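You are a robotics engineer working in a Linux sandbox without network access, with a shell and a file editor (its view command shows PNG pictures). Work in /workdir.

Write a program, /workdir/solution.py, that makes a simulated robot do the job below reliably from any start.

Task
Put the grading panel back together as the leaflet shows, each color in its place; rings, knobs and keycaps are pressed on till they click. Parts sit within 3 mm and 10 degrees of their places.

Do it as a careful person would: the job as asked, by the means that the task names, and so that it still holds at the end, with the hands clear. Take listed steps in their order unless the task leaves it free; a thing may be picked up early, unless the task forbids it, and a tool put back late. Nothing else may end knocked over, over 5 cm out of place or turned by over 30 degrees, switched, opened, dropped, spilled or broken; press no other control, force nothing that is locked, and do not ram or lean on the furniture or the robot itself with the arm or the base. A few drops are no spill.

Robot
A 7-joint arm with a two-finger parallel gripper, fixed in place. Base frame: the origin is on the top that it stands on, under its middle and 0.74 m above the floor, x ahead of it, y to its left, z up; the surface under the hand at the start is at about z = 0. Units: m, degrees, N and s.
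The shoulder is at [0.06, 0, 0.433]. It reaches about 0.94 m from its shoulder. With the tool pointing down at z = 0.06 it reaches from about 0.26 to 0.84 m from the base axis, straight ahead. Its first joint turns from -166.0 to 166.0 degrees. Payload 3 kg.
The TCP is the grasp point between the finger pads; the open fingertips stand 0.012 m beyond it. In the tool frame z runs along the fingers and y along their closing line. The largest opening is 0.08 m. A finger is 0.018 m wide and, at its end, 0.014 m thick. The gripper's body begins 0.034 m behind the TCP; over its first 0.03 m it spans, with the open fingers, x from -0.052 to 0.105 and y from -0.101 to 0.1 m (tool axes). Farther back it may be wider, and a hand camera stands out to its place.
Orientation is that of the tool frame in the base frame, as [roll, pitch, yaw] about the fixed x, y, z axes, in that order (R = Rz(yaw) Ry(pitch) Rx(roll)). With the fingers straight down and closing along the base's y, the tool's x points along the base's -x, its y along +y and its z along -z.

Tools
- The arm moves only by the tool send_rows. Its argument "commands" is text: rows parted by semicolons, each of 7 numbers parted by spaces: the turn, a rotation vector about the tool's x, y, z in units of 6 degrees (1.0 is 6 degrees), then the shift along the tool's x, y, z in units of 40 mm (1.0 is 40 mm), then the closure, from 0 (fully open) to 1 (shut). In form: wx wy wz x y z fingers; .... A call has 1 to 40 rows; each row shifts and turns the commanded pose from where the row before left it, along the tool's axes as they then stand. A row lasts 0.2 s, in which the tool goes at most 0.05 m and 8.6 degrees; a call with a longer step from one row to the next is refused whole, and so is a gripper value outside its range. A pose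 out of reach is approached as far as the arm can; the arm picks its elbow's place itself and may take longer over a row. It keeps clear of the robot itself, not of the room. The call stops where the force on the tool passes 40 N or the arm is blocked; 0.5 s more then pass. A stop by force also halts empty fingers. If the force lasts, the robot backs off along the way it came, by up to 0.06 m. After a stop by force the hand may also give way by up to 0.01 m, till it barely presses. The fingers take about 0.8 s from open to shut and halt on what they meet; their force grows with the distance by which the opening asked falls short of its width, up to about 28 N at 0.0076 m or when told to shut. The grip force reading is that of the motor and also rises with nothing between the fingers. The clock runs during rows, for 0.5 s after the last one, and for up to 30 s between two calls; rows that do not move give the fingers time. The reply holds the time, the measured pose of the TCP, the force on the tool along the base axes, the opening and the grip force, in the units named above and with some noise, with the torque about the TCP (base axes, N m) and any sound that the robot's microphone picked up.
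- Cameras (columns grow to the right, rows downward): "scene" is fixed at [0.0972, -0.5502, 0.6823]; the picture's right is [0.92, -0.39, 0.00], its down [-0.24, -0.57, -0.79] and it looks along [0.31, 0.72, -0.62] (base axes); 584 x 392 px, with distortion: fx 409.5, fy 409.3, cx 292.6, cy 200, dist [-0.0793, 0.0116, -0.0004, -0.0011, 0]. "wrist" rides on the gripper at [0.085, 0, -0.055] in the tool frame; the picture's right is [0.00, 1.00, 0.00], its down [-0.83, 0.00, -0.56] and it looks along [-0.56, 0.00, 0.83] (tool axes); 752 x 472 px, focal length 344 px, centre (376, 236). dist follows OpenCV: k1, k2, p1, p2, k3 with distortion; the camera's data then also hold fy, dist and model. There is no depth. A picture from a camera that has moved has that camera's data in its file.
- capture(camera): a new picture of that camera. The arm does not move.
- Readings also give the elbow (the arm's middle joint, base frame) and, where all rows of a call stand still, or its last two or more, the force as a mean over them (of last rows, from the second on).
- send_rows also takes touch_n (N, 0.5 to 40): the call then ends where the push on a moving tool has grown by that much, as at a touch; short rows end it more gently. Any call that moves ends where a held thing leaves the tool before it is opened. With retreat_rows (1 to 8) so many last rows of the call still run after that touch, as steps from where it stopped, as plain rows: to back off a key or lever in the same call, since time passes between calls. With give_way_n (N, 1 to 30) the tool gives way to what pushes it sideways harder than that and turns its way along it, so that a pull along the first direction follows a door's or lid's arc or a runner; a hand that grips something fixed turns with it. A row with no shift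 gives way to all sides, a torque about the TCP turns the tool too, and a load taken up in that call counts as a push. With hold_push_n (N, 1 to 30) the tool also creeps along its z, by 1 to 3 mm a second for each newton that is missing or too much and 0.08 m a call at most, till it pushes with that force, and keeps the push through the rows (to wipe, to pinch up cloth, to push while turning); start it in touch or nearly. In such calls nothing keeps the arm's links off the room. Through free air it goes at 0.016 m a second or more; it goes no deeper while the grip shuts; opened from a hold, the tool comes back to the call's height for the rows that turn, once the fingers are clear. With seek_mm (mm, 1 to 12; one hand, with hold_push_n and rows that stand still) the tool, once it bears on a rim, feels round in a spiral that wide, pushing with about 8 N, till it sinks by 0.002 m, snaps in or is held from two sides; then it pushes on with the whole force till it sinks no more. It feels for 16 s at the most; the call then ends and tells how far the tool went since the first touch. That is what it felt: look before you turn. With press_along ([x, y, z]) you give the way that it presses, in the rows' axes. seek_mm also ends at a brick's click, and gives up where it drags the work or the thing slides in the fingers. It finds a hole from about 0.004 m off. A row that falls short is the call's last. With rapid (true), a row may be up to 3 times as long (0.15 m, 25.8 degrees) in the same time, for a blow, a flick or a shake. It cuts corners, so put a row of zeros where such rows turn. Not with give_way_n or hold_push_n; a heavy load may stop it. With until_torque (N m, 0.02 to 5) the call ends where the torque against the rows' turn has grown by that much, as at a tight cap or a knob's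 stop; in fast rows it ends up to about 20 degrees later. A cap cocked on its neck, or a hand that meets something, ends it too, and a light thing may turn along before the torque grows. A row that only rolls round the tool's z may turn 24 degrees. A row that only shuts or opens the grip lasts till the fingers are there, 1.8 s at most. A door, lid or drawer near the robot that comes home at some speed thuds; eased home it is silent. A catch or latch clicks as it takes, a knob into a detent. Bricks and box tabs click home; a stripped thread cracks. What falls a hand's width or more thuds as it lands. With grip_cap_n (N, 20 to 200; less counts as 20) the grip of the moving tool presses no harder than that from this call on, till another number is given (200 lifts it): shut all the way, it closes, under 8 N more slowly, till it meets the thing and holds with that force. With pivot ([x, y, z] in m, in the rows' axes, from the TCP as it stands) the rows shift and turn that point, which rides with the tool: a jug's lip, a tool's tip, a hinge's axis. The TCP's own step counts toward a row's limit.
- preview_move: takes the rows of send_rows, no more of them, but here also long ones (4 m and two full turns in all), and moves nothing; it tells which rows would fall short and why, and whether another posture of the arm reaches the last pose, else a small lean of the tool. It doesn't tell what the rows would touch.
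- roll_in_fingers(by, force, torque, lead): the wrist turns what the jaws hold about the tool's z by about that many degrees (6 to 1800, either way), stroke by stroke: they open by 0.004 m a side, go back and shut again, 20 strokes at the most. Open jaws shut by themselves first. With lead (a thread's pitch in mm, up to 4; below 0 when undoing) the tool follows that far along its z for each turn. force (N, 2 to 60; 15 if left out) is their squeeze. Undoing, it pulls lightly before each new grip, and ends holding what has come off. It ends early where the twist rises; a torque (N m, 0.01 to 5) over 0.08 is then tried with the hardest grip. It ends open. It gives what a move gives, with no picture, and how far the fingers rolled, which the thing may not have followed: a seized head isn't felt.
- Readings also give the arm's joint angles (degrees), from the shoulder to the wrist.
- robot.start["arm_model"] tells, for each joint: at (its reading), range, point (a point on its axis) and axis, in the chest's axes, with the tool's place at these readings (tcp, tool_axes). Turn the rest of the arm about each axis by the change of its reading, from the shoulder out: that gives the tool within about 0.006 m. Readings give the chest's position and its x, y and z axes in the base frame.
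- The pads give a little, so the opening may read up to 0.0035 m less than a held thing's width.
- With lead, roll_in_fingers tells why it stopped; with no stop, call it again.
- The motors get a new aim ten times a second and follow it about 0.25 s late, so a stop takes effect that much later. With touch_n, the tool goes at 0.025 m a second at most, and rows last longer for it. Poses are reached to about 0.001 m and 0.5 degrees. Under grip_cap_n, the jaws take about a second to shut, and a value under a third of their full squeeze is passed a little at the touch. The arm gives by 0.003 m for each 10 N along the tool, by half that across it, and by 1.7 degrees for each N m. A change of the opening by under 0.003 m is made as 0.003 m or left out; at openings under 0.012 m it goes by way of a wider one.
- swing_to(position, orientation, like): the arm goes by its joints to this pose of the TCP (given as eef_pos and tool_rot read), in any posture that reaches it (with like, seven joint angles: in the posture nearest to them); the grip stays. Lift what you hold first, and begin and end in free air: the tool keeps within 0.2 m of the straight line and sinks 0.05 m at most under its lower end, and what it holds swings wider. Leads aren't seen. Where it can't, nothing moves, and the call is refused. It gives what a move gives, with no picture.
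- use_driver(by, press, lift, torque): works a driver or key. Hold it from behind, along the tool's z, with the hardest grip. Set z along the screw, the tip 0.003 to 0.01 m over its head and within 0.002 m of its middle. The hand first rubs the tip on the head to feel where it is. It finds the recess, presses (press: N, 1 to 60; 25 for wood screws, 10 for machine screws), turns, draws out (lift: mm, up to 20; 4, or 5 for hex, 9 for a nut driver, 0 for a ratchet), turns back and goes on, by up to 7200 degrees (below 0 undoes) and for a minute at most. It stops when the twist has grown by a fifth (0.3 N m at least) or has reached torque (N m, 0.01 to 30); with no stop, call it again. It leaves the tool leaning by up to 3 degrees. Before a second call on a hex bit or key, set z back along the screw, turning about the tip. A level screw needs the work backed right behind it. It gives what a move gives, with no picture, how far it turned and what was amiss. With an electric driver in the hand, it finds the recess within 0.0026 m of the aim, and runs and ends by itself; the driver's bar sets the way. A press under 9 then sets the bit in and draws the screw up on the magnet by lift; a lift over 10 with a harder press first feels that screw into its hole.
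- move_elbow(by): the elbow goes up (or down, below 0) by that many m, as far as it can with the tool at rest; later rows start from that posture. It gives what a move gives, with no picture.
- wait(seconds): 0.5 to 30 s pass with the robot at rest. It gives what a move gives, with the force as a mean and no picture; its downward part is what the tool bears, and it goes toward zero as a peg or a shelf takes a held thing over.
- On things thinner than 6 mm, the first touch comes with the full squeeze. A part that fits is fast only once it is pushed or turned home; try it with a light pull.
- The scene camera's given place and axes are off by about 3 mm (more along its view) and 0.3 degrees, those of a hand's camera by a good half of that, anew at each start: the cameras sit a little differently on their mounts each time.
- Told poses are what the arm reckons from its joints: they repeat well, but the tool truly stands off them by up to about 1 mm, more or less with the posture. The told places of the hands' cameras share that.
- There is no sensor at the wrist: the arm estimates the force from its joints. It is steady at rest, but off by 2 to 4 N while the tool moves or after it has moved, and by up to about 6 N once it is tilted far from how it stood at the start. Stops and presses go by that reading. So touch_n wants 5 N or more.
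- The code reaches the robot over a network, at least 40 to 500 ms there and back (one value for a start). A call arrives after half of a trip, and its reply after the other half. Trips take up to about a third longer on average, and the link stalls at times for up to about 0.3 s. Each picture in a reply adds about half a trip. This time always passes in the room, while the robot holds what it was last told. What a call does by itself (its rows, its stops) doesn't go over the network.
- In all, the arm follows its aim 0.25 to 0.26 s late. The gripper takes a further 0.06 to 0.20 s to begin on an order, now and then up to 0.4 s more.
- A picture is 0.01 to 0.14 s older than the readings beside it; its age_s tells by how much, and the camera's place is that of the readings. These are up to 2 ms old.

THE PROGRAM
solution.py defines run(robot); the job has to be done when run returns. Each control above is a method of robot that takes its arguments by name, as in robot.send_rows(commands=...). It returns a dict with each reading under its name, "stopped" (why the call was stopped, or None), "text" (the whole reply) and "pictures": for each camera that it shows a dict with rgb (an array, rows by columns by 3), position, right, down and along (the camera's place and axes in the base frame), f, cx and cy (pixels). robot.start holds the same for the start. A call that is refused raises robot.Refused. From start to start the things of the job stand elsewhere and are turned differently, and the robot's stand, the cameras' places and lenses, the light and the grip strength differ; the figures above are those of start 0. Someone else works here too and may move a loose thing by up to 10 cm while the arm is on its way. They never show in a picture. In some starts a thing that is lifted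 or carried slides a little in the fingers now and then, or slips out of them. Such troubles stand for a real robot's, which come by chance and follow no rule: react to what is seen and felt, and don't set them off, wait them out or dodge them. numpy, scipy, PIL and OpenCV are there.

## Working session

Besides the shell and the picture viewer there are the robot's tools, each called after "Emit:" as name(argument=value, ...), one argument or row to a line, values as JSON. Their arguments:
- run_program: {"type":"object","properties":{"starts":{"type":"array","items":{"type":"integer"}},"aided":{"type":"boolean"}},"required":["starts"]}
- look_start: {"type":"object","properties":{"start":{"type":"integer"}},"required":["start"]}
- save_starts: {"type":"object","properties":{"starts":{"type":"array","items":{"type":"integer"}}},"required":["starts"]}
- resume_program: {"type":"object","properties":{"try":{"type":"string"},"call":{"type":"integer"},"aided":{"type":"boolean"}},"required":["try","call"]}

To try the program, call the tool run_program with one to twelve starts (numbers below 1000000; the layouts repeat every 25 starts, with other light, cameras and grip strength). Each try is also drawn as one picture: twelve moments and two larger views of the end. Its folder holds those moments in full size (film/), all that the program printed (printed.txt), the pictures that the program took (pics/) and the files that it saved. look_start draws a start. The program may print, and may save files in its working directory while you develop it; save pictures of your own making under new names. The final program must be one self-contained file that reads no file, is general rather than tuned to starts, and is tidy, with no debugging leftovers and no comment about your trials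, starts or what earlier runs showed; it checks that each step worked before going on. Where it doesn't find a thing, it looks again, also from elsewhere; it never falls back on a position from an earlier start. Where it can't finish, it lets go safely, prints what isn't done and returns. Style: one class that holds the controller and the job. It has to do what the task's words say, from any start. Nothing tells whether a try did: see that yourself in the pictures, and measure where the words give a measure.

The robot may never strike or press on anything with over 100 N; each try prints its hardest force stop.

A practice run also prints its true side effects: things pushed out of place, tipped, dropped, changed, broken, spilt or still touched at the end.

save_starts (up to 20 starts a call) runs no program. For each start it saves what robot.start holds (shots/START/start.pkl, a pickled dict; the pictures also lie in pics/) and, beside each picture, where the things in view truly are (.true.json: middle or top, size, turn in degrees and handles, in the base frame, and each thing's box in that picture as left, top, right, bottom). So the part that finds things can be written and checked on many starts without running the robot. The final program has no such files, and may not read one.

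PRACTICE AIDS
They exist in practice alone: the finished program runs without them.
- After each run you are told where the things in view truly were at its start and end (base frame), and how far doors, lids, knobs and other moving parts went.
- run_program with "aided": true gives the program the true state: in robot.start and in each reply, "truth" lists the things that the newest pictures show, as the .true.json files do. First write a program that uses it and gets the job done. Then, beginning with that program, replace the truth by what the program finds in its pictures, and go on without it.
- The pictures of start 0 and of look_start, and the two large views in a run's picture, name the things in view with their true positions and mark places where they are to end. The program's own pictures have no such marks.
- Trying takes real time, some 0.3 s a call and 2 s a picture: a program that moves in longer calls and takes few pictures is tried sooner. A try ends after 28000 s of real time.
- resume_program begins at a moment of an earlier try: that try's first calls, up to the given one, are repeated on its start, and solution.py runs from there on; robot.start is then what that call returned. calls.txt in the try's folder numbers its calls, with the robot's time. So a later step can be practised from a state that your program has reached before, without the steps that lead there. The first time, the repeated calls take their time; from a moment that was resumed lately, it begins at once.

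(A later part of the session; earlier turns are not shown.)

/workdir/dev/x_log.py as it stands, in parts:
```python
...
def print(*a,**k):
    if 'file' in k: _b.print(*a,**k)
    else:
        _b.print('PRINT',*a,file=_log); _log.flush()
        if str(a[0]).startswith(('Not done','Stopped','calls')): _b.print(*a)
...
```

```bash
cd /workdir; cat src/c_see.py
```

```text
    # ---------------------------------------------------------------- pictures

    def make_view(self, picture):
        """Wraps a picture of the hand camera together with the tool's pose in it."""
        rgb = np.ascontiguousarray(picture["rgb"], np.uint8)
        told = camera_axes(picture)
        view = Record(rgb=rgb, told_origin=np.array(picture["position"], float), told_axes=told,
                      focal=picture["f"], centre=np.array([picture["cx"], picture["cy"]]) - 0.5,
                      tones=cv2.GaussianBlur(tones(rgb), (0, 0), 0.8),
                      colours=cv2.GaussianBlur(opponents(rgb), (0, 0), 0.8),
                      free=np.ones(rgb.shape[:2], np.float32))
        view.tool_axes = told @ self.mount_axes.T
        view.tool = view.told_origin - view.tool_axes @ self.mount_place
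        self.correct(view, self.mount_error)
        for side in (-1, 1):
            self.blank(view, view.free, finger_points(self.state["opening"], side)
                       @ view.tool_axes.T + view.tool)
        self.blank(view, view.free, box_points(PLATE, 0.02))
        return view

    def look(self):
        return self.make_view(self.robot.capture(camera="wrist")["pictures"]["wrist"])

    @staticmethod
    def correct(view, error):
        """Moves the camera by an error of its mount, given in mm and degrees."""
        view.origin = view.told_origin + view.told_axes @ error[:3] / 1000
        view.axes = view.told_axes @ turn(error[3:], 1.0)

    @staticmethod
    def blank(view, mask, points):
        """Clears the pixels that a convex body covers."""
        points = points[(points - view.origin) @ view.axes[:, 2] > 0.01]
        if len(points):
            hull = cv2.convexHull(np.round(project(view, points)).astype(np.int32))
            cv2.fillConvexPoly(mask, hull, 0)
            cv2.polylines(mask, [hull], True, 0, 3)

    # ---------------------------------------------------------------- the panel

    @staticmethod
    def on_panel(panel, uv, height=PANEL_TOP):
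        """Base-frame points of a panel (x, y, z of its foot, yaw), from places on it."""
        uv = np.asarray(uv, float)
        return (panel[:3] + uv[..., :1] * heading(panel[3]) + uv[..., 1:] * heading(panel[3] + 90)
                + height * UP)

    def panel_uv(self, points):
        return ((points - self.panel[:3]) @ turn(UP, self.panel[3]))[..., :2]

    def seated_part(self, seat, panel=None):
        """The part of a seat as it stands once it is home."""
        panel = self.panel if panel is None else panel
        kind = KINDS[seat.kind]
        return Record(kind=seat.kind, colour=seat.colour, axes=turn(UP, panel[3]),
                      centre=self.on_panel(panel, seat.uv, kind.seated + kind.height / 2))

    @staticmethod
    def mark_pattern(form, u, v):
        """Where a mark has ink, and the surroundings that it is matched in."""
        radius = np.hypot(u, v)
        if form == "circle":
            return abs(radius - 0.0115) < 0.0013, abs(radius - 0.0116) < 0.0027
        if form == "bar":
            return (abs(u) < 0.0093) & (abs(v) < 0.0014), (abs(u) < 0.012) & (abs(v) < 0.0028)
        return (radius < 0.0035) & (radius > (0.0023 if form == "loop" else -1)), radius < 0.005

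    def panel_drawing(self, pitch):
        """The panel from above in its present state, with a strip of table round it."""
        half = PANEL_HALF + 0.012
        u, v = np.meshgrid(*[np.arange(-h, h, 0.001) + 0.0005 for h in half])
        image = np.full(u.shape + (3,), 130, np.float32)
        image[(abs(u) < PANEL_HALF[0]) & (abs(v) < PANEL_HALF[1])] = PAINT["panel"]
        for form, colour, (mu, mv) in MARKS:
            image[self.mark_pattern(form, u - mu, v - mv)[0]] = PAINT[colour]
            if form != "loop" and mv > 0:
                lower = 0.019 if form == "circle" else 0.005
                image[(abs(u - mu) < 0.009) & (abs(v - mv + lower) < 0.002)] = 125
        for seat in sorted(self.seats, key=lambda seat: seat.kind != "ring"):
            radius = np.hypot(u - seat.uv[0], v - seat.uv[1])
            if seat.done:
                image[radius < KINDS[seat.kind].width / 2] = PAINT[seat.colour]
            elif seat.kind != "ring":
                image[radius < (0.018 if seat.kind == "ball" else 0.004)] = (
                    35 if seat.kind == "ball" else 170)
        size = tuple(int(n) for n in np.round(2 * half / pitch))
        return tones(cv2.resize(image, size, interpolation=cv2.INTER_AREA))

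    def match_drawing(self, view, middle, span, yaws, pitch):
        """The best (score, panel pose) for each yaw, in a square round middle."""
        drawing = cv2.GaussianBlur(self.panel_drawing(pitch), (0, 0), 0.8)
        image = cv2.GaussianBlur(view.tones, (0, 0), pitch / 0.0025)
        mean = image.mean((0, 1))
        image = (image - mean) * view.free[..., None]
        ticks = np.arange(-span, span, pitch) + pitch / 2
        grid = np.stack(np.meshgrid(ticks, ticks), -1)
        found = []
        for yaw in yaws:
            frame = np.array([middle[0], middle[1], 0.0, yaw])
            flat = sample(image, project(view, self.on_panel(frame, grid)))
            flat[::2, ::2] += 0.05
            _, score, _, corner = cv2.minMaxLoc(cv2.matchTemplate(flat, drawing, cv2.TM_CCOEFF_NORMED))
            uv = (np.array(corner) + np.array(drawing.shape[1::-1]) / 2) * pitch - span
            found.append((score, np.r_[self.on_panel(frame, uv, 0.0), yaw]))
        return sorted(found, key=lambda item: -item[0])

    def search_panel(self, view):
        """Looks for the panel anywhere in a picture; true if its print was found."""
        middle = on_level(view, view.centre, PANEL_TOP)
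        tried = []
        for _, rough in self.match_drawing(view, middle, 0.56, range(0, 360, 5), 0.004):
            if any(abs(wrap(rough[3] - yaw)) < 12 for yaw in tried):
                continue
            tried.append(rough[3])
            _, guess = self.match_drawing(view, rough, 0.19, rough[3] + np.arange(-5, 6), 0.0015)[0]
            if self.track_panel(view, 8, guess):
                return True
            if len(tried) == 4:
                break
        return False

    def match_marks(self, view, panel, reach):
        """The places of the visible marks on the panel and their pixels."""
        free = view.free.copy()
        for seat in self.seats:
            if seat.done:
                self.blank(view, free, self.body(self.seated_part(seat, panel)))
            elif seat.kind in ("knob", "keycap"):
                half, top = POSTS[seat.kind]
                post = np.vstack([rim(half, PANEL_TOP), rim(half, top)])
                self.blank(view, free, post + self.on_panel(panel, seat.uv, 0.0))
        if self.held:
            self.blank(view, free, self.body(self.carried(view)))
        pitch = 0.0004
        margin = int(reach / pitch)
        places, pixels = [], []
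        for form, colour, uv in MARKS:
            half = {"circle": 37, "bar": 31}.get(form, 13) + margin
            ticks = np.arange(-half, half + 1) * pitch
            grid = np.stack(np.meshgrid(ticks, ticks), -1)
            inner = (slice(margin, -margin),) * 2
            lookup = project(view, self.on_panel(panel, grid + uv))
            ink, around = self.mark_pattern(form, *np.moveaxis(grid[inner], -1, 0))
            mask = around & (sample(free, lookup[inner]) > 0.99)
            if mask.sum() < (0.45 if form == "circle" else 0.6) * around.sum():
                continue
            patch = sample(view.tones, lookup) @ (tones(PAINT[colour]) - tones(PAINT["panel"]))
            pixel = np.linalg.norm(self.on_panel(panel, uv) - view.origin) / view.focal
            pattern = cv2.GaussianBlur(ink.astype(np.float32), (0, 0), max(1.0, pixel / pitch))
            scores = np.nan_to_num(cv2.matchTemplate(
                patch, pattern, cv2.TM_CCOEFF_NORMED, mask=mask.astype(np.float32)), posinf=0.0)
            _, score, _, (i, j) = cv2.minMaxLoc(scores)
            if 0.72 < score <= 1.0 and 0 < min(i, j) and max(i, j) < 2 * margin:
                shift = np.array([i + vertex(*scores[j, i - 1:i + 2]),
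                                  j + vertex(*scores[j - 1:j + 2, i])]) - margin
                places.append(uv)
                pixels.append(project(view, self.on_panel(panel, uv + shift * pitch)))
        return np.reshape(places, (-1, 2)), np.reshape(pixels, (-1, 2))

    def track_panel(self, view, needed, guess=None):
        """Refines the panel's pose from its marks; true if enough of them agree."""
        panel = self.panel if guess is None else guess
        scale = np.array([0.001, 0.001, 0.001, 0.5])
        for reach in (0.006, 0.002):
            places, pixels = self.match_marks(view, panel, reach)
            if len(places) < needed:
                return False

            def misses(step, start=panel, places=places, pixels=pixels):
                pose = start + step * scale
                seen = project(view, self.on_panel(pose, places)) - pixels
                return np.r_[seen.ravel(), (0.02, 0.02, 0.02, 0.3) * step, 300 * pose[2]]

            fit = least_squares(misses, np.zeros(4), loss="soft_l1", f_scale=0.4)
            panel = panel + fit.x * scale
        agreeing = np.linalg.norm(fit.fun[:pixels.size].reshape(-1, 2), axis=1) < 1.5
        if agreeing.sum() < max(needed, 0.6 * len(places)):
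            return False
        self.panel = panel
        return True

    def fit_mount(self, sightings):
        """Solves for the small error of the camera's mount from (view, places, pixels) of the marks."""
        scale = np.array([0.001, 0.001, 0.001, 1.0])
        weights = np.array([0, 0, 0.5, 0, 0.3, 0.3, 0.3, 4, 4, 4])

        def misses(x):
            for view, places, pixels in sightings:
                self.correct(view, x[4:])
                off = (project(view, self.on_panel(x[:4] * scale, places)) - pixels).ravel()
                yield off / (1 + (off / 0.8) ** 2) ** 0.25
            yield weights * x

        fit = least_squares(lambda x: np.concatenate(list(misses(x))), np.r_[self.panel / scale, self.mount_error])
        self.panel, self.mount_error = fit.x[:4] * scale, fit.x[4:]

    # ---------------------------------------------------------------- the parts

    @staticmethod
    def body(part):
        """Points whose convex hull is the part."""
        kind = KINDS[part.kind]
        radius = kind.width / 2
        profile = kind.profile or [(radius * np.sin(a), radius * (1 - np.cos(a)))
                                   for a in np.linspace(0.2, np.pi - 0.2, 9)]
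        points = [rim(half, z - kind.height / 2, part.kind == "keycap") for half, z in profile]
        return np.vstack(points) @ part.axes.T + part.centre

    def outline(self, view, part):
        """Points on the edges that a part shows, and the outward normals of their images."""
        kind = KINDS[part.kind]
        loops = []
        if part.kind == "ball":
            sight = part.centre - view.origin
            share = kind.width / 2 / np.linalg.norm(sight)
            across = unit(np.cross(sight, view.axes[:, 0]))
            frame = np.stack([across, np.cross(unit(sight), across), unit(sight)])
            loops.append(part.centre + rim(np.sqrt(1 - share ** 2), -share) @ frame * kind.width / 2)
        else:
            upright = (view.origin - part.centre) @ part.axes[:, 2] > kind.height
            pale = part.colour in ("white", "silver")
            if not (pale and upright):
                points = self.body(part)
                hull = cv2.convexHull(project(view, points).astype(np.float32), returnPoints=False)
                loops.append(points[hull[:, 0]])
            else:
                loops += [rim(half, z - kind.height / 2) @ part.axes.T + part.centre for half, z in kind.faces]
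        points, normals = [], []
        for loop in loops:
            loop = np.vstack([loop, loop[:1]])
            arc = np.r_[0, np.cumsum(np.linalg.norm(np.diff(project(view, loop), axis=0), axis=1))]
            spots = [np.stack([np.interp((np.arange(40) + at) / 40 * arc[-1], arc, coordinate)
                               for coordinate in loop.T], 1) for at in (0.2, 0.5, 0.8)]
            before, pixels, after = (project(view, spot) for spot in spots)
            normal = unit((after - before)[:, ::-1] * (1, -1))
            points.append(spots[1])
            normals.append(normal * np.sign(np.sum(normal * (pixels - pixels.mean(0)))))
        return np.vstack(points), np.vstack(normals)

    def find_edges(self, view, part, reach):
        """For each visible outline point, the offset and strength of the edge beside it."""
        points, normals = self.outline(view, part)
        pixels = project(view, points)
        shown = sample(view.free, pixels[None])[0] > 0.99
        if part.kind == "ball":
            foot = part.centre - 0.012 * UP
            shown &= np.linalg.norm(on_level(view, pixels, foot[2]) - foot, axis=1) > 0.016
        steps = np.arange(-2 * reach - 2, 2 * reach + 3) / 2
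        lines = pixels[:, None] + steps[:, None] * normals[:, None]
        along = (normals[:, ::-1] * (1, -1))[:, None]
        profiles = sum(sample(view.colours, lines + k * along) for k in (-1, 0, 1)) / 3
        slopes = (profiles[:, 2:] - profiles[:, :-2]) / (profiles[..., :1].mean(1, keepdims=True) + 25)
        coloured = part.colour in HUES.get(part.kind, ())
        strength = np.linalg.norm(slopes * ((0.3, 1, 1) if coloured else (1, 1, 1)), axis=2)
        peaks = (strength[:, 1:-1] >= strength[:, 2:]) & (strength[:, 1:-1] >= strength[:, :-2])
        merit = peaks * np.minimum(strength[:, 1:-1], 0.08) * np.exp(-0.5 * (steps[2:-2] / reach) ** 2)
        rows, best = np.arange(len(points)), merit.argmax(1) + 1
        offsets = steps[best + 1] + vertex(*(strength[rows, best + k] for k in (-1, 0, 1))) / 2
        found = strength[rows, best] * (merit.max(1) > 0) * shown
        return Record(points=points, normals=normals, offsets=offsets, strength=found, shown=shown)

    def fit_part(self, view, part, freedoms, reaches=(4, 3, 2, 2)):
        """Fits a part to the edges in a picture.

        A freedom is (shift, turn, spread): what one unit of it does to the part, and by how
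        many units it may be off. A last freedom lets blur swell the outline. The result's
        quality is the share of the outline with an edge.
        """
        part = Record(kind=part.kind, colour=part.colour, centre=part.centre, axes=part.axes)
        shifts, turns, spreads = (np.array(column, float) for column in zip(*freedoms, (NONE, NONE, SWELL)))
        total = np.zeros(len(spreads))
        for reach in reaches:
            edges = self.find_edges(view, part, reach)
            motions = shifts[:, None] + np.cross(np.radians(turns)[:, None], edges.points - part.centre)
            moves = project(view, edges.points + motions) - project(view, edges.points)
            slopes = (moves * edges.normals).sum(2).T
            slopes[:, -1] = 1
            offsets, step = edges.offsets - total[-1], np.zeros(len(spreads))
            for tolerance in (reach, reach / 2, reach / 3):
                weights = (edges.strength / (edges.strength + 0.04)
                           / (1 + ((offsets - slopes @ step) / tolerance) ** 2) ** 2)
                step = np.linalg.solve((slopes.T * weights) @ slopes + np.diag(spreads ** -2.0),
                                       (slopes.T * weights) @ offsets - total / spreads ** 2)
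            total += step
            part.centre = part.centre + step @ shifts
            part.axes = turn(step @ turns, 1.0) @ part.axes
        edges = self.find_edges(view, part, 3)
        slack = max(0.7, 0.0004 * view.focal / np.linalg.norm(part.centre - view.origin))
        support = np.minimum(edges.strength / 0.03, 1) * np.exp(-0.5 * (edges.offsets / slack) ** 2)
        part.shown = edges.shown.mean()
        part.quality = support.sum() / max(edges.shown.sum(), 0.6 * len(support))
        return part

    def fit_loose(self, view, part, reaches):
        """Fits a resting part, which may slide, lie a little deeper, turn or, if it is a ring, tip."""
        freedoms = [((0.001, 0, 0), NONE, 20), ((0, 0.001, 0), NONE, 20),
                    (0.001 * unit(part.centre - view.origin), NONE, 3 if part.kind == "ring" else 1)]
        if part.kind == "keycap":
            freedoms.append((NONE, UP, 30))
        if part.kind == "ring":
            freedoms += [(NONE, axis, 5) for axis in np.eye(3)[:2]]
        fit = self.fit_part(view, part, freedoms, reaches)
        fit.centre = on_level(view, project(view, fit.centre), part.centre[2])
        return fit

    def trust(self, view, part):
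        """How sure it is that a fitted part is a real one, and no print or piece of cable.

        A real part has its outline, plain ground round it and, if it is a ball, a shadow under it.
        """
        kind = KINDS[part.kind]
        pixels = project(view, np.vstack([self.body(part), part.centre + rim(0.42 * kind.width, -kind.height / 2)]))
        ways = rim(1.0, 0.0, count=48)[:, :2]
        border = pixels[(pixels @ ways.T).argmax(0)]
        scale = view.focal / np.linalg.norm(part.centre - view.origin)
        around = np.stack([border + ways * (2.5 + scale * gap) for gap in (0.002, 0.005, 0.008, 0.011)])
        shown = sample(view.free, around) > 0.99
        if shown.mean() < 0.5:
            return 0.0
        slopes = [(sample(view.tones, around + step) - sample(view.tones, around - step)) / 2 for step in np.eye(2)]
        clutter = np.percentile(np.linalg.norm(np.dstack(slopes), axis=2)[shown], 80)
        trust = part.quality * np.interp(clutter, (0.035, 0.07), (1.0, 0.4))
        if part.kind == "ball":
            foot = part.centre - kind.height / 2 * UP
            pixels = project(view, self.outline(view, part)[0])
            pixels += 2.0 * unit(pixels - pixels.mean(0))
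            nearest = np.argsort(np.linalg.norm(on_level(view, pixels, foot[2]) - foot, axis=1))[:8]
            shadow = (np.median(sample(view.tones, around)[shown][:, 0])
                      - np.median(sample(view.tones, pixels[None, nearest])[0, :, 0]))
            trust *= np.interp(shadow, (0.05, 0.2), (0.4, 1.0))
        return trust

    def shade(self, view, part):
        """The colour of a part's face and of what lies round it."""
        kind = KINDS[part.kind]
        spread = 0.75 if part.kind == "ring" else 0.5
        lift = 0.0 if part.kind == "ball" else kind.height / 2
        face = part.centre + rim(spread * kind.width / 2, lift)
        ground = part.centre + rim(kind.width / 2 + 0.018, -kind.height / 2)
        colours = []
        for points in (face, ground):
            pixels = project(view, points)[None]
            shown = sample(view.free, pixels)[0] > 0.99
            values = sample(view.rgb, pixels)[0][shown]
            colours.append(np.median(values, axis=0) if len(values) else np.ones(3))
        return colours

    def name_colour(self, view, part):
        """The colour of a fitted part, or None if no such part has it."""
        face, ground = self.shade(view, part)
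        hue, saturation, _ = cv2.cvtColor(np.float32(face)[None, None], cv2.COLOR_RGB2HSV)[0, 0]
        part.lightness = face.mean() / max(ground.mean(), 1.0)
        if saturation > 0.33 and part.kind in HUES:
            hues = {**HUES["knob"], **HUES["keycap"]}
            colour = min(hues, key=lambda name: abs(wrap(hues[name] - hue)))
            return colour if colour in HUES[part.kind] else None
        if part.kind == "ball" and (saturation < 0.33 or part.lightness < 0.5):
            return "grey"
        if saturation < 0.33 and part.kind == "ring":
            return "silver"
        return "white" if part.kind == "knob" and part.lightness > 1.05 else None

    def colour_guesses(self, view, floor):
        """Rough places of coloured knobs and keycaps, from patches of their hues."""
        hsv = cv2.cvtColor(cv2.GaussianBlur(view.rgb, (0, 0), 1).astype(np.float32), cv2.COLOR_RGB2HSV)
        vivid = (hsv[..., 1] > 0.36) & (hsv[..., 2] > 25) & (view.free > 0)
        names = [(kind, colour) for kind in HUES for colour in HUES[kind]]
        nearest = np.argmin([abs(wrap(hsv[..., 0] - HUES[kind][colour])) for kind, colour in names], 0)
        for index, (kind, colour) in enumerate(names):
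            mask = cv2.morphologyEx(np.uint8(vivid & (nearest == index)), cv2.MORPH_OPEN, np.ones((3, 3)))
            _, _, stats, middles = cv2.connectedComponentsWithStats(mask)
            for area, pixel in zip(stats[1:, cv2.CC_STAT_AREA], middles[1:]):
                centre = on_level(view, pixel, floor + KINDS[kind].height / 2)
                depth = (centre - view.origin) @ view.axes[:, 2]
                if 0.3 < area / (0.02 * view.focal / depth) ** 2 < 3.0:
                    yield [Record(kind=kind, colour=colour, centre=centre, axes=turn(UP, yaw))
                           for yaw in ((0, 22, 45, 67) if kind == "keycap" else (0,))]

    def round_guesses(self, view, kind, floor):
        """Rough places of balls, rings or white knobs, from the circles that they show."""
        image = cv2.GaussianBlur(view.tones, (0, 0), 0.8)
        slopes = (cv2.Sobel(image, cv2.CV_32F, 1, 0) + 1j * cv2.Sobel(image, cv2.CV_32F, 0, 1)) / 8
        energy = (abs(slopes) ** 2).sum(2)
        doubled = (slopes ** 2).sum(2) / (energy + 0.007 ** 2) * view.free
        field = np.float32(np.dstack([doubled.real, doubled.imag]))
        busy = cv2.blur(np.float32(energy / (energy + 0.04 ** 2)), (5, 5))
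        shape = KINDS[kind]
        radii, height = ([shape.width / 2], shape.height / 2) if kind == "ball" else (
            [half for half, _ in shape.faces], shape.faces[0][1])
        pixels = np.float32(np.stack(np.meshgrid(*[np.arange(0, n, 2) for n in busy.shape[::-1]]), -1))
        centres = on_level(view, pixels, floor + height)
        sight = centres - view.origin
        axes, spokes = np.eye(3)[:2], np.float32(rim(1.0, 0.0, count=20))
        if kind == "ball":
            across = unit(np.cross(sight, UP))
            axes, spokes = [across, np.cross(unit(sight), across)], spokes[spokes[:, 1] < 0.7]
        a, b = (np.float32(project(view, centres + 0.001 * axis) - pixels) * 1000 for axis in axes)
        scores = np.zeros(pixels.shape[:2], np.float32)
        for cos, sin, _ in spokes:
            spoke = a * cos + b * sin
            x, y = np.moveaxis(unit(b * cos - a * sin), -1, 0)
            for radius in radii:
                value = sample(field, pixels + radius * spoke)
                scores -= (value[..., 0] * (x * x - y * y) + value[..., 1] * 2 * x * y) / len(radii)
            scores -= 0.6 * sample(busy, pixels + (radii[0] + 0.01) * spoke)
        scores *= (np.linalg.norm(sight, axis=2) < 0.7) / len(spokes)
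        peaks = (scores == cv2.dilate(scores, np.ones((3, 3)))) & (scores > 0.3)
        colour = {"ball": "grey", "ring": "silver", "knob": "white"}[kind]
        for index in np.argsort(-scores[peaks])[:25]:
            centre = centres[peaks][index] + (shape.height / 2 - height) * UP
            yield [Record(kind=kind, colour=colour, centre=centre, axes=np.eye(3))]

    def detect(self, view):
        """The loose parts in a picture, the surest first."""
        wanted = {(seat.kind, seat.colour) for seat in self.seats if not seat.done}
        guesses = [([part], (8, 5, 3, 2, 2) if np.linalg.norm(part.centre - view.origin) < 0.2 else (3, 2, 2))
                   for part in self.parts if sample(view.free, project(view, part.centre)[None, None]) > 0.99]
        guesses += [(starts, (4, 3, 2, 2)) for starts in self.colour_guesses(view, TRAY_FLOOR)]
        for kind, colours in (("ball", ("black", "grey", "white")), ("ring", ("silver",)), ("knob", ("white",))):
            if any((kind, colour) in wanted for colour in colours):
                guesses += [(starts, (2, 2, 2)) for starts in self.round_guesses(view, kind, TRAY_FLOOR)]
        fits = []
        for starts, reaches in guesses:
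            if self.on_table(starts[0].centre) and np.linalg.norm(starts[0].centre - view.origin) < 0.7:
                fit = max((self.fit_loose(view, start, reaches) for start in starts), key=lambda fit: fit.quality)
                colour = fit.quality > 0.45 and fit.shown > 0.5 and self.name_colour(view, fit)
                if colour == fit.colour or (colour and fit.kind == "ball"):
                    fit.trust = self.trust(view, fit)
                    fits.append(fit)
        found = []
        for fit in sorted(fits, key=lambda fit: -fit.trust):
            if fit.trust > 0.3 and not any(self.overlap(fit, other) for other in found):
                found.append(fit)
        return found

    def ground_lines(self, view, parts):
        """A map of the thin lines that a picture shows round the parts, with the camera's data."""
        free = view.free.copy()
        for part in parts:
            self.blank(view, free, self.body(part))
        lines = abs(cv2.Laplacian(view.tones[..., 0], cv2.CV_32F, ksize=3)) / 4 * cv2.erode(free, np.ones((3, 3)))
        return Record(lines=lines, origin=view.origin, axes=view.axes, centre=view.centre, focal=view.focal)

    @staticmethod
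    def overlap(part, other, margin=0.0):
        room = 0.4 * (KINDS[part.kind].width + KINDS[other.kind].width) + margin
        return np.linalg.norm((part.centre - other.centre)[:2]) < room

    def in_sight(self, view, part):
        """Whether a picture would show all of a part, from near enough."""
        sight = part.centre - view.origin
        border = project(view, part.centre + 1.2 * (self.body(part) - part.centre))
        return (np.linalg.norm(sight) < 0.65 and unit(sight)[2] < -0.55
                and sample(view.free, border[None]).min() > 0.99)

    def on_table(self, point):
        """Whether a loose part could rest on the table at this point."""
        if polar(point)[0] > 1.0 or (np.all(point[:2] > np.add(PLATE[0][:2], 0.02))
                                     and np.all(point[:2] < np.subtract(PLATE[1][:2], 0.02))):
            return False
        return self.panel is None or np.any(abs(self.panel_uv(point)) > PANEL_HALF)
```

```bash
cd /workdir; cat src/d_search.py
```

```text
    # ---------------------------------------------------------------- looking round

    def scan(self, around):
        """Yields pictures from high up that cover the table, beginning near a point.

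        Each scan takes them from other places than the one before.
        """
        offset = wrap(11.0 * self.scans, 25)
        self.scans += 1
        targets = [(SHOULDER + distance * heading(bearing + offset))[:2]
                   for distance, step in ((0.22, 30), (0.52, 25), (0.72, 25)) for bearing in range(-75, 76, step)]
        last = around[:2]
        while targets:
            ways = np.linalg.norm(targets - around[:2], axis=1) + 0.4 * np.linalg.norm(targets - last, axis=1)
            last = targets.pop(ways.argmin())
            self.swing(lookout(last))
            if not self.held and self.closure < 1:
                self.set_opening(0.0)
            yield self.look()

    def search_table(self, around):
        if not any(self.search_panel(view) for _ in range(2) for view in self.scan(around)):
            raise RuntimeError("the panel was not found")

    def panel_views(self, twists):
        """Yields pictures from over the panel, from several sides, in which its pose was found."""
        self.swing(lookout(self.panel))
        for twist in twists:
            yaw = polar(self.panel)[1] + twist
            pose = in_open(tool_pose(np.r_[self.panel[:2], 0.19] + 0.02 * heading(yaw), yaw, 12))
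            if self.in_reach(self.route(pose)):
                self.travel(pose)
                view = self.look()
                if self.track_panel(view, 6) or self.search_panel(view):
                    yield view

    def refind_panel(self):
        if not any(self.panel_views((180, 260, 100, 340))):
            self.search_table(self.panel)

    def calibrate(self):
        """Finds how the camera sits on the hand, from pictures of the panel from four sides."""
        sightings = [(view, *self.match_marks(view, self.panel, 0.002))
                     for view in self.panel_views((100, 180, 260, 340))]
        if len(sightings) < 2:
            raise RuntimeError("the panel was not seen well enough")
        self.fit_mount(sightings)
        for view, _, _ in sightings:
            self.note(view)

    def note(self, view):
        """Brings the list of loose parts up to date with a picture."""
        found, unseen, fits = [], self.parts, self.detect(view)
        ground = self.ground_lines(view, fits)
        for fit in fits:
            fit.ground, fit.origin, fit.range = ground, view.origin, np.linalg.norm(fit.centre - view.origin)
            part = next((part for part in unseen if self.same(part, fit)), None) or self.new_part()
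            unseen = [other for other in unseen if other is not part]
            if fit.range < 1.3 * part.range:
                vars(part).update(vars(fit))
            part.sightings = [fit] + [sighting for sighting in part.sightings[:5]
                                      if np.linalg.norm(sighting.origin - view.origin) > 0.04]
            part.sure = part.sure or self.confirmed(part)
            found.append(part)
        self.parts = found + [part for part in unseen if not self.in_sight(view, part)]
        self.name_balls()

    def name_balls(self):
        """Deals the colours of the empty wells out to the known balls by their lightness."""
        balls = [part for part in self.parts if part.kind == "ball" and part.sure]
        colours = [seat.colour for seat in self.steps[0] if not seat.done]
        seen = [np.median([sighting.lightness for sighting in ball.sightings]) for ball in balls]
        misfits = np.log(np.divide.outer(seen, [LIGHTNESS[colour] for colour in colours])) ** 2
        dealt = dict(zip(*linear_sum_assignment(misfits)))
        for index, ball in enumerate(balls):
            ball.colour = colours[dealt[index]] if index in dealt else "spare"

    @staticmethod
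    def new_part(**known):
        return Record(**{"range": np.inf, "sure": False, "sightings": [], "failed_grips": [], **known})

    @staticmethod
    def same(part, other):
        return (part.kind == other.kind and (part.kind == "ball" or part.colour == other.colour)
                and np.linalg.norm((part.centre - other.centre)[:2]) < 0.01)

    @staticmethod
    def confirmed(part):
        """Whether good sightings from well apart put a part on the table, unlike a print on the leaflet."""
        normal, moment = 1e-6 * np.eye(3), np.zeros(3)
        for sighting in part.sightings:
            if sighting.trust > 0.4:
                ray = unit(sighting.centre - sighting.origin)
                weight = (np.eye(3) - np.outer(ray, ray)) / (0.0004 + 0.0015 * sighting.range) ** 2
                normal += weight
                moment += weight @ (sighting.centre - part.centre)
        rise, doubt = np.linalg.solve(normal, moment)[2], np.sqrt(np.linalg.inv(normal)[2, 2])
        return doubt < 0.005 and -0.012 < rise < 0.008

    def sure_parts(self, seat):
        """The confirmed loose parts that belong on a seat."""
        return [part for part in self.parts if part.sure and self.belongs(part, seat)]

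    @staticmethod
    def belongs(part, seat):
        return (part.kind, part.colour) == (seat.kind, seat.colour)

    def missing(self, seats):
        """Those of the seats for which too few parts are known."""
        return [seat for seat in seats
                if len(self.sure_parts(seat)) < sum(self.belongs(other, seat) for other in seats)]

    def survey(self, seats, around):
        """Looks over the table till a part for each of these seats is known."""
        views = self.scan(around)
        while self.missing(seats) and (view := next(views, None)):
            self.note(view)
```

```bash
cd /workdir; cat > dev/t30.py <<'E'
import re,glob,sys,numpy as np,ast,collections
rows=[]
for d in sorted(sum([glob.glob('/workdir/runs/%s_*'%r) for r in sys.argv[1:]],[])):
    L=open(d+'/log.txt').read().splitlines()
    kind=None
    for i,l in enumerate(L):
        if l.startswith('=== FILL'): kind=l.split()[2]
        if l.startswith('-- put') and kind!='ball':
            m=re.match(r'-- put pose (\[.*?\]) yaw (\S+) twist (\S+) lean (\S+)',l)
            P=np.array(eval(m.group(1))); yaw=float(m.group(2)); lean=float(m.group(4))
            ih=None
            for k in range(i-1,i-4,-1):
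                if L[k].startswith('   inhand'): ih=np.array(eval(re.search(r'\[.*?\]',L[k]).group())); break
            seq=[]
            for k in range(i+1,min(i+12,len(L))):
                if not re.match(r'\d+ send_rows',L[k]): break
                pos=np.array(eval(re.search(r' t \S+ (\[.*?\])',L[k]).group(1)))
                seq.append((L[k],pos))
            pre=[p for l,p in seq if '{}' in l.split(' t ')[0]]
            j=next((j for j,(l,p) in enumerate(seq) if 'touch_n' in l),None)
            if j is None: continue
            presses=[(l,p) for l,p in seq if 'hold_push' in l]
            rows.append(dict(d=d[-12:],kind=kind,P=P,yaw=yaw,lean=lean,ih=ih,above=[p for l,p in seq[:j]],touch=seq[j][1],n=len(presses),end=(presses or [seq[j]])[-1][1],stop=any('passed its' in l for l,p in presses),call=seq[j][0].split()[0]))
def tf(r,v):
    a=np.radians(r['yaw']); return np.array([np.cos(a)*v[0]+np.sin(a)*v[1],-np.sin(a)*v[0]+np.cos(a)*v[1]])
for k in ('ring','knob','keycap'):
    R=[r for r in rows if r['kind']==k]
    print(k,len(R),'presses',collections.Counter(r['n'] for r in R),'stops',sum(r['stop'] for r in R))
    for name,f in (('first above',lambda r:r['above'][0]-r['P']),('last above',lambda r:r['above'][-1]-r['P']),('touch',lambda r:r['touch']-r['P']),('end',lambda r:r['end']-r['P']),('inhand',lambda r:r['ih'])):
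        V=np.array([tf(r,f(r)) for r in R if f(r) is not None])
        print('  %-12s mean'%name,V.mean(0).round(2),'sd',V.std(0).round(2),'|.| 50/90/max',np.percentile(np.linalg.norm(V,axis=1),[50,90,100]).round(2))
    for r in R:
        if r['n']>1: print('    ',r['d'],r['call'],'n',r['n'],'lean',r['lean'],'touch',tf(r,r['touch']-r['P']).round(1),round(r['touch'][2]-r['P'][2],1),'end',tf(r,r['end']-r['P']).round(1),'ih',None if r['ih'] is None else tf(r,r['ih']).round(1))
E
python3 dev/t30.py 016 018
```

```text
ring 71 presses Counter({1: 63, 3: 6, 2: 2}) stops 2
  first above  mean [-0.36 -0.06] sd [0.88 0.56] |.| 50/90/max [0.98 1.66 2.38]
  last above   mean [-0.39 -0.05] sd [0.73 0.51] |.| 50/90/max [0.73 1.44 2.16]
  touch        mean [-0.31 -0.13] sd [0.97 0.63] |.| 50/90/max [0.99 1.81 3.01]
  end          mean [-0.16 -0.26] sd [1.28 0.77] |.| 50/90/max [1.25 2.01 5.37]
  inhand       mean [-0.74 -0.13] sd [1.84 1.17] |.| 50/90/max [2.   3.61 6.4 ]
     016_start106 110 n 2 lean 0.0 touch [0.4 0.1] 0.7 end [0.5 0.3] ih [-3.2  1.6]
     018_start125 115 n 2 lean 0.0 touch [-1.  -0.7] 1.9 end [-0.8 -0.9] ih [-0.7  0.7]
     018_start137 140 n 3 lean 0.0 touch [-0.6  0.3] 3.0 end [ 1.1 -0.4] ih [-2. -1.]
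     018_start139 116 n 3 lean 12.0 touch [-1.5  0.3] 5.1 end [2.3 0.4] ih [ 0.1 -2.2]
     018_start139 137 n 3 lean 20.0 touch [-2.3  0.4] 2.1 end [1. 1.] ih [-0.7 -2.1]
     018_start142 112 n 3 lean 12.0 touch [-2.1  0.8] 2.8 end [-1.4 -1. ] ih [-2.6 -1.7]
     018_start142 128 n 3 lean 12.0 touch [-1.5  0.4] -3.1 end [-1.3 -0.8] ih [ 0.3 -1. ]
     018_start147 95 n 3 lean 0.0 touch [-0.7  1. ] 5.2 end [ 1.2 -1.1] ih [-3.6  0.2]
knob 138 presses Counter({1: 135, 2: 3}) stops 1
  first above  mean [0.33 0.09] sd [0.92 0.64] |.| 50/90/max [0.81 1.63 5.4 ]
  last above   mean [0.25 0.04] sd [0.84 0.56] |.| 50/90/max [0.77 1.49 5.3 ]
  touch        mean [-0.04 -0.12] sd [0.71 0.57] |.| 50/90/max [0.72 1.43 1.97]
  end          mean [ 0.08 -0.35] sd [0.97 1.03] |.| 50/90/max [1.29 2.15 4.08]
  inhand       mean [ 0.34 -0.17] sd [1.46 1.1 ] |.| 50/90/max [1.41 3.16 4.47]
     016_start102 163 n 2 lean 12.0 touch [0.5 0.2] 6.1 end [0.4 0.6] ih [-2.1  0.7]
     016_start111 172 n 2 lean 0.0 touch [0.3 1.6] -0.4 end [0.4 1.7] ih [ 2.1 -0.7]
     016_start170 163 n 2 lean 12.0 touch [ 1.1 -0.1] 0.7 end [1.  0.3] ih [0. 0.]
keycap 184 presses Counter({1: 176, 0: 8}) stops 0
  first above  mean [ 0.5  -0.02] sd [0.78 0.66] |.| 50/90/max [0.85 1.71 3.47]
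  last above   mean [ 0.29 -0.08] sd [0.76 0.58] |.| 50/90/max [0.76 1.5  3.24]
  touch        mean [ 0.09 -0.19] sd [0.83 0.65] |.| 50/90/max [0.86 1.55 2.91]
  end          mean [ 0.02 -0.2 ] sd [1.21 1.12] |.| 50/90/max [1.3  2.56 4.07]
  inhand       mean [0.07 0.05] sd [1.34 0.96] |.| 50/90/max [1.41 2.24 3.16]
```

```bash
cd /workdir; cat >> dev/t30.py <<'E'
for k in ('ring','knob','keycap'):
    R=[r for r in rows if r['kind']==k]
    print(k,'end dz',np.percentile([r['end'][2]-r['P'][2] for r in R],[0,2,10,50,90,100]).round(1),'touch dz',np.percentile([r['touch'][2]-r['P'][2] for r in R],[0,2,10,50,90,100]).round(1))
E
python3 dev/t30.py 014 015 016 018 | tail -3; for s in 137:140 139:116 139:137 147:95 125:115; do grep -A4 -E "^${s#*:} send_rows" runs/018_start${s%:*}/log.txt | sed 's/J \[[^]]*\]//' | cut -c1-250; echo; done
```

```text
ring end dz [-5.1 -4.9 -2.6 -0.4  0.8  5.3] touch dz [-3.1 -0.   0.7  2.   3.9  9.4]
knob end dz [-3.8 -3.  -2.2 -1.4 -0.6  0.3] touch dz [-1.5 -0.6  0.1  6.8  8.1  9.6]
keycap end dz [-3.  -2.2 -1.5 -0.6  0.2  2.8] touch dz [-1.5 -0.5  0.4  3.4  5.   8.3]
140 send_rows 12 {'touch_n': 6} t 205.2 [460.1, -20.6, 46.6] [180.0, -0.1, -179.9] F [-1.1, 1.4, 2.2] op 0.0573 25.9  stopped in row 8: the force on the tool changed by as much as was asked; the commanded pose now lies on the ro 
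141 send_rows 10 {'hold_push_n': 22, 'press_along': [-0.0, -0.0, 1.0]} t 207.9 [460.5, -20.4, 45.5] [179.9, 0.2, -179.9] F [-5.1, 2.9, 21.0] op 0.0573 25.6   
142 send_rows 10 {'hold_push_n': 28, 'press_along': [0.0, -0.0, 1.0]} t 210.5 [460.8, -20.7, 41.0] [-179.9, 0.2, 179.9] F [-6.4, 3.0, 23.4] op 0.0575 25.8   
143 send_rows 5 {'hold_push_n': 28, 'press_along': [0.0, 0.0, 1.0], 'seek_mm': 4} t 215.6 [458.4, -19.9, 38.6] [-179.7, 0.1, -176.4] F [-3.2, -3.7, 7.0] op 0.0573 25.6  stopped in row 5: it sank and bears again, or is held from two sides; the command
144 send_rows 1 {} t 217.1 [458.4, -19.8, 38.6] [-179.8, 0.1, -176.3] F [-1.0, 1.1, 0.4] op 0.0643 0.1   

116 send_rows 12 {'touch_n': 6} t 210.6 [313.3, 451.4, 50.7] [-179.9, -12.2, -119.7] F [0.4, -1.1, 2.5] op 0.0552 40.0  stopped in row 8: the force on the tool changed by as much as was asked; the commanded pose now lies on the ro 
117 send_rows 10 {'hold_push_n': 22, 'press_along': [-0.21, 0.0, 0.98]} t 213.5 [313.6, 452.3, 48.3] [-179.9, -11.9, -119.7] F [-2.1, -6.2, 20.6] op 0.0552 39.6   
118 send_rows 10 {'hold_push_n': 28, 'press_along': [-0.21, 0.0, 0.98]} t 216.4 [313.7, 452.6, 47.8] [-179.9, -11.7, -119.7] F [-1.6, -7.6, 27.1] op 0.0552 39.7   
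119 send_rows 5 {'hold_push_n': 28, 'press_along': [-0.2, 0.0, 0.98], 'seek_mm': 4} t 221.7 [311.5, 448.1, 44.5] [179.6, -9.8, -120.7] F [-0.1, 0.5, -1.3] op 0.0555 40.2  stopped in row 5: it sank and bears again, or is held from two sides; the comma
120 send_rows 1 {} t 223.5 [312.1, 448.6, 45.0] [179.6, -9.8, -120.7] F [1.1, 1.3, 1.0] op 0.0642 0.1   

137 send_rows 12 {'touch_n': 6} t 258.8 [400.6, 418.7, 48.8] [-180.0, -20.3, -135.0] F [-0.4, 0.2, 2.7] op 0.057 40.3  stopped in row 10: the force on the tool changed by as much as was asked; the commanded pose now lies on the r 
138 send_rows 10 {'hold_push_n': 22, 'press_along': [-0.35, 0.0, 0.94]} t 261.7 [400.4, 419.0, 48.5] [-179.5, -20.2, -135.1] F [-3.4, -8.0, 23.0] op 0.057 39.2   
139 send_rows 10 {'hold_push_n': 28, 'press_along': [-0.35, 0.01, 0.94]} t 264.7 [400.6, 419.4, 48.2] [-179.5, -20.3, -135.1] F [-5.1, -10.1, 28.6] op 0.057 39.9   
140 send_rows 5 {'hold_push_n': 28, 'press_along': [-0.35, 0.01, 0.94], 'seek_mm': 4} t 270.8 [398.7, 415.9, 44.8] [177.7, -18.7, -134.7] F [0.8, -1.6, 2.1] op 0.057 39.5  stopped in row 5: it sank and bears again, or is held from two sides; the comm
141 send_rows 1 {} t 272.2 [398.7, 415.9, 44.7] [177.7, -18.7, -134.7] F [0.3, -0.9, 2.2] op 0.0642 0.0   

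95 send_rows 12 {'touch_n': 6} t 148.5 [238.2, 306.3, 49.0] [179.9, 0.3, -119.9] F [1.6, -1.3, 1.9] op 0.0568 37.1  stopped in row 7: the force on the tool changed by as much as was asked; the commanded pose now lies on the ro 
96 send_rows 10 {'hold_push_n': 22, 'press_along': [0.01, -0.0, 1.0]} t 151.3 [238.1, 307.5, 45.8] [179.6, 0.6, -119.6] F [-3.4, -4.8, 21.3] op 0.0566 36.1   
97 send_rows 10 {'hold_push_n': 28, 'press_along': [0.01, -0.01, 1.0]} t 154.0 [237.7, 308.1, 45.3] [179.5, 0.8, -119.6] F [-4.1, -3.5, 26.5] op 0.0564 36.4   
98 send_rows 5 {'hold_push_n': 28, 'press_along': [0.01, -0.01, 1.0], 'seek_mm': 4} t 156.4 [235.4, 305.7, 42.9] [-179.8, 0.7, -120.0] F [-5.1, 1.0, 1.1] op 0.0562 34.4  stopped in row 5: it sank and bears again, or is held from two sides; the comman
99 send_rows 1 {} t 158.0 [235.3, 305.7, 42.8] [-179.7, 0.7, -120.1] F [-0.3, -1.1, 1.1] op 0.0642 0.0   

115 send_rows 12 {'touch_n': 6} t 187.5 [388.0, 262.9, 44.4] [-179.8, -0.1, -134.9] F [-1.8, 1.1, 3.9] op 0.057 41.4  stopped in row 10: the force on the tool changed by as much as was asked; the commanded pose now lies on the r 
116 send_rows 10 {'hold_push_n': 22, 'press_along': [-0.0, 0.0, 1.0]} t 190.2 [388.2, 263.3, 44.0] [-179.8, 0.0, -135.0] F [-6.2, -2.8, 22.3] op 0.057 41.4   
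117 send_rows 10 {'hold_push_n': 28, 'press_along': [0.0, 0.0, 1.0]} t 193.0 [387.7, 262.9, 42.9] [-179.9, 0.0, -134.9] F [-9.4, -3.1, 28.7] op 0.057 41.0   {'heard': 'snap'}
118 send_rows 1 {} t 195.5 [387.7, 262.9, 42.9] [-179.9, 0.0, -134.9] F [-1.0, 0.9, 2.6] op 0.0639 0.1   
119 send_rows 3 {} t 196.8 [388.2, 262.8, 94.8] [-179.9, 0.0, -134.9] F [0.3, 0.8, 1.6] op 0.0639 0.0   
```

```bash
cd /workdir; grep -n -i "presses\|seek" src_v1/*.py src_v2/*.py | cut -c1-200; grep -n "def " src_v1/f_job.py src_v2/f_job.py | cut -c1-120; cat dev/rp.py; cat dev/off.py; cat dev/t22.py; ls dev
```

```text
src_v1/f_job.py:106:        """Sets the held part on its seat and presses it till it clicks."""
src_v2/a_head.py:22:# presses: the pushes to try in turn, as (force, mm to feel round for the post).
src_v2/a_head.py:27:                   faces=[(0.0292, 0.0124), (0.0159, 0.011)], presses=[(22, 0), (28, 0), (28, 4)]),
src_v2/a_head.py:30:                   faces=[(0.0089, 0.0187)], presses=[(20, 4), (27, 0)]),
src_v2/a_head.py:32:                     profile=[(0.0094, 0.0), (0.0094, 0.010), (0.0079, 0.015)], presses=[(20, 4), (27, 0)]),
src_v2/f_job.py:97:    def press(self, force, seek):
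src_v2/f_job.py:98:        """Pushes straight down with a force, first feeling round for the post if seek is given."""
src_v2/f_job.py:99:        options = {"seek_mm": seek} if seek else {}
src_v2/f_job.py:100:        self.send(self.still(5 if seek else 10), hold_push_n=force,
src_v2/f_job.py:127:        """Sets the held part on its seat and presses it till it clicks."""
src_v2/f_job.py:141:        for force, seek in kind.presses:
src_v2/f_job.py:143:                self.press(force, seek)
src_v1/f_job.py:3:    def carried(self, view):
src_v1/f_job.py:8:    def holding_pose(self, target, yaw):
src_v1/f_job.py:13:    def pick_up(self, part, grip):
src_v1/f_job.py:51:    def forget(self, part):
src_v1/f_job.py:54:    def check_grip(self, view):
src_v1/f_job.py:60:    def let_go(self):
src_v1/f_job.py:67:    def spot_grips(self, part, leans):
src_v1/f_job.py:82:    def set_down(self):
src_v1/f_job.py:99:    def press(self, force, **options):
src_v1/f_job.py:105:    def put_on(self, seat, place):
src_v1/f_job.py:130:    def fetch(self, seat):
src_v1/f_job.py:144:    def seat_grips(self, seat):
src_v1/f_job.py:150:    def fill(self, seat):
src_v1/f_job.py:168:    def recover(self):
src_v1/f_job.py:179:    def run(self):
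src_v1/f_job.py:195:def run(robot):
src_v2/f_job.py:3:    def carried(self, view):
src_v2/f_job.py:8:    def holding_pose(self, target, yaw):
src_v2/f_job.py:13:    def forget(self, part):
src_v2/f_job.py:16:    def reach_for(self, part, grip):
src_v2/f_job.py:44:    def pick_up(self, part, grip):
src_v2/f_job.py:60:    def check_grip(self, view):
src_v2/f_job.py:66:    def let_go(self):
src_v2/f_job.py:73:    def set_down(self):
src_v2/f_job.py:93:    def lower(self, pose):
src_v2/f_job.py:97:    def press(self, force, seek):
src_v2/f_job.py:104:    def holds_fast(self):
src_v2/f_job.py:110:    def ball_in_well(self, seat):
src_v2/f_job.py:118:    def hover_at(self, seat):
src_v2/f_job.py:126:    def put_on(self, seat, place):
src_v2/f_job.py:149:    def draw_panel_out(self, seat):
src_v2/f_job.py:172:    def fetch(self, seat):
src_v2/f_job.py:193:    def deliver(self, seat):
src_v2/f_job.py:207:    def get_clear(self):
src_v2/f_job.py:216:    def fill(self, seat):
src_v2/f_job.py:229:    def recover(self):
src_v2/f_job.py:234:    def ready(self, seat):
src_v2/f_job.py:239:    def assemble(self):
src_v2/f_job.py:254:    def finish(self):
src_v2/f_job.py:270:    def run(self):
src_v2/f_job.py:278:def run(robot):
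import sys; sys.path.insert(0,'/workdir/dev')
from off import *
def states(run): return pickle.load(open(f'/workdir/runs/{run}/states.pkl','rb'))
def picfile(run,call):
    F=sorted(glob.glob('/workdir/runs/%s/pics/*_wrist.png'%run),key=lambda f:int(os.path.basename(f).split('_')[0]))
    if call==0: return F[0]
    S=_S.setdefault(run,None) or states(run); _S[run]=S
    return F[1+[x['call'] for x in S].index(call)]
_S={}
def restore(run,call):
    S=_S.setdefault(run,None) or states(run); _S[run]=S
    s=[x for x in S if x['call']==call][0]
    st=dict(S[0]['state']); J=job(0)
    p0=loadpic(picfile(run,0)); 
    J.state=s['state']; J.aim=J.measured(); J.panel=s['panel']; J.mount_error=s['err']
    pic=loadpic(picfile(run,call))
    A=camera_axes(p0); R0=np.diag([-1.,1,-1])
    J.mount_axes=J.aim.axes.T@camera_axes(pic); J.mount_place=J.aim.axes.T@(pic['position']-J.aim.position)
    J.held=s['held'] and Record(**s['held'])
    for seat,d in zip(J.seats,s['done']): seat.done=d
    J.parts=[Record(**p) for p in s['parts']]
    return J,J.make_view(pic),s

def sheet(items,out='/workdir/dev/a.jpg',cols=2,s=.85):
    ims=[]
    for im,label in items:
        im=cv2.resize(np.ascontiguousarray(im[...,::-1]),None,fx=s,fy=s,interpolation=cv2.INTER_AREA if s<1 else cv2.INTER_CUBIC); cv2.putText(im,str(label),(3,14),0,.45,(0,255,255),1); ims.append(im)
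    ims+=[0*ims[0]]*(-len(ims)%cols)
    cv2.imwrite(out,np.vstack([np.hstack(ims[i:i+cols]) for i in range(0,len(ims),cols)]))
import sys,json,pickle,glob,time
import numpy as np,cv2
sys.path.insert(0,'/workdir/dev')
import os
if os.path.exists('/workdir/src/b_init.py'):
    src=''.join(open(f).read() for f in sorted(glob.glob('/workdir/src/?_*.py')))
else:
    src=open('/workdir/src/a_head.py').read()+'''class PanelJob:
    def __init__(self,robot):
        self.state=robot.start; self.panel=None; self.held=None; self.mount_error=np.zeros(6)
        self.seats=[Record(kind=k,colour=c,uv=uv,done=False) for st in LEAFLET for k,c,uv in st]
        p=robot.start['pictures']['wrist']; R=Rotation.from_euler('xyz',robot.start['tool_rot'],degrees=True).as_matrix()
        self.mount_axes=R.T@Rotation.from_matrix(np.stack([p[k] for k in ('right','down','along')],1)).as_matrix(); self.mount_place=R.T@(p['position']-robot.start['eef_pos'])
'''+open('/workdir/src/c_see.py').read()
open('/tmp/sol_off.py','w').write(src)
exec(compile(src,'/tmp/sol_off.py','exec'))
from lay import *
def job(i): return PanelJob(Record(start=pickle.load(open(f'/workdir/shots/{i}/start.pkl','rb')),Refused=ValueError))
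def loadpic(f):
    p=json.load(open(f[:-4]+'.json')); p['rgb']=cv2.imread(f)[...,::-1].copy(); p['position']=np.array(p['position']); return p
TR=[('keycap','purple'),('knob','white'),('keycap','yellow'),('keycap','teal'),('knob','white'),('keycap','orange'),('knob','red'),('keycap','purple'),('knob','green'),('keycap','yellow'),('knob','blue'),('keycap','orange'),('knob','white'),('keycap','teal')]
def truth(i):
    t=layout(i%25); o,a=room(i%25); g=[x for x in t if x['name']=='green knob']
    if g: d=np.array(g[0]['centre'][:2])-o; a=np.degrees(np.arctan2(d[1],d[0]))+90
    out=[(k,c,q) for (k,c),q in zip(TR,tray@R2(a).T+o)]
    for x in t:
        if x['name']=='trackball ring': out.append(('ring','silver',np.array(x['centre'][:2])))
        elif 'trackball' in x['name']: out.append(('ball',x['name'].split()[0],np.array(x['centre'][:2])))
    return out
def draw(J,view,parts,s=1):
    im=cv2.resize(view.rgb,None,fx=s,fy=s,interpolation=cv2.INTER_CUBIC)
    for p in parts:
        for q in project(view,J.outline(view,p)[0]): cv2.circle(im,tuple(np.round((q+.5)*s-.5).astype(int)),0,(0,255,0),-1)
        q=project(view,p.centre)*s; cv2.putText(im,'%s %.2f'%((p.colour or '?')[:2],getattr(p,'quality',0)),(int(q[0])+8,int(q[1])-8),0,.4,(255,255,0),1)
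    return im
def judge(J,view,i,parts,tol=.012):
    T=truth(i); used=set(); good=[];bad=[];miss=[]
    for p in parts:
        m=[k for k,t in enumerate(T) if t[0]==p.kind and np.linalg.norm(t[2]-p.centre[:2])<tol]
        if m: used.add(m[0]); good.append((p,T[m[0]]))
        else: bad.append(p)
    for k,t in enumerate(T):
        px=project(view,np.r_[t[2],.012]+rim(KINDS[t[0]].width/2+.003,0))
        if k not in used and sample(view.free,px[None]).min()>.99: miss.append(t)
    return good,bad,miss
from rp import *
run=sys.argv[1]
it=[]
for c in sys.argv[2:]:
    J,v,s=restore(run,int(c)); it.append((v.rgb,c))
sheet(it,s=.85)
a.jpg
a.png
b.jpg
ba.pkl
base.py
base2.py
build.py
e1.py
e2.py
e3.py
e4.py
e5.py
e6.py
ed.py
geo.py
inhand.py
lay.py
lg.sh
m_scene0.jpg
m_scene1.jpg
m_scene2.jpg
m_wrist0.jpg
m_wrist1.jpg
m_wrist2.jpg
mont.py
off.py
press.py
rp.py
show.py
sm.sh
t1.py
t10.py
t11.py
t12.py
t13.py
t14.py
t15.py
t16.py
t17.py
t18.py
t19.py
t2.py
t20.py
t21.py
t22.py
t23.py
t24.py
t25.py
t26.py
t27.py
t28.py
t29.py
t3.py
t30.py
t4.py
t5.py
t6.py
t6b.py
t7.py
t8.py
t9.py
x_env.py
x_log.py
x_survey.py
```

```bash
cd /workdir; sed -n 58,66p src_v2/f_job.py; sed -n 125,148p src_v2/f_job.py; cat dev/inhand.py | head -40; grep -l -i "check_grip" dev/t*.py; cd dev; python3 t22.py 018_start142 109 125 156 175
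```

```text
        self.go(shifted(backed(grip, 0.006), 0.006 * UP), backed(grip, HOVER))

    def check_grip(self, view):
        """Measures where the held part sits in the fingers."""
        x, y, z = view.tool_axes.T
        freedoms = [(0.001 * x, NONE, 2), (0.001 * z, NONE, 2), (0.001 * y, NONE, 0.3), (NONE, y, 2)]
        return self.fit_part(view, self.carried(view), freedoms, (8, 5, 3, 2, 2))

    def let_go(self):

    def put_on(self, seat, place):
        """Sets the held part on its seat and presses it till it clicks."""
        kind = KINDS[seat.kind]
        self.held.tries += 1
        home = self.holding_pose(self.seated_part(seat), place.yaw)
        above = shifted(home, (kind.entry + 0.008) * UP)
        self.go(above)
        self.settle(above)
        if seat.kind == "ball":
            self.lower(shifted(home, 0.007 * UP))
            self.let_go()
            seat.done = self.ball_in_well(seat)
            return
        self.clicked = False
        self.lower(shifted(home, -0.003 * UP))
        for force, seek in kind.presses:
            if not self.clicked:
                self.press(force, seek)
        if not (self.clicked or self.holds_fast()):
            raise RuntimeError("the part did not click")
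        seat.done = True
        self.let_go()

import sys,re,numpy as np
for f in sys.argv[1:]:
    out=[]
    for l in open(f+'/log.txt'):
        if l.startswith('   inhand') and '[(' in l:
            at=np.array(eval(re.search(r' at (\[.*?\])',l).group(1))); T=eval(l[l.index('[('):])[0]
            d=np.array(T[1])*1e3-at
            out.append('%s%s(%.0f,%.0f,%.0f|%d)'%(T[0][0],T[0].split()[-1][:2],*d,T[3]))
    print(f[-7:],' '.join(out))
```

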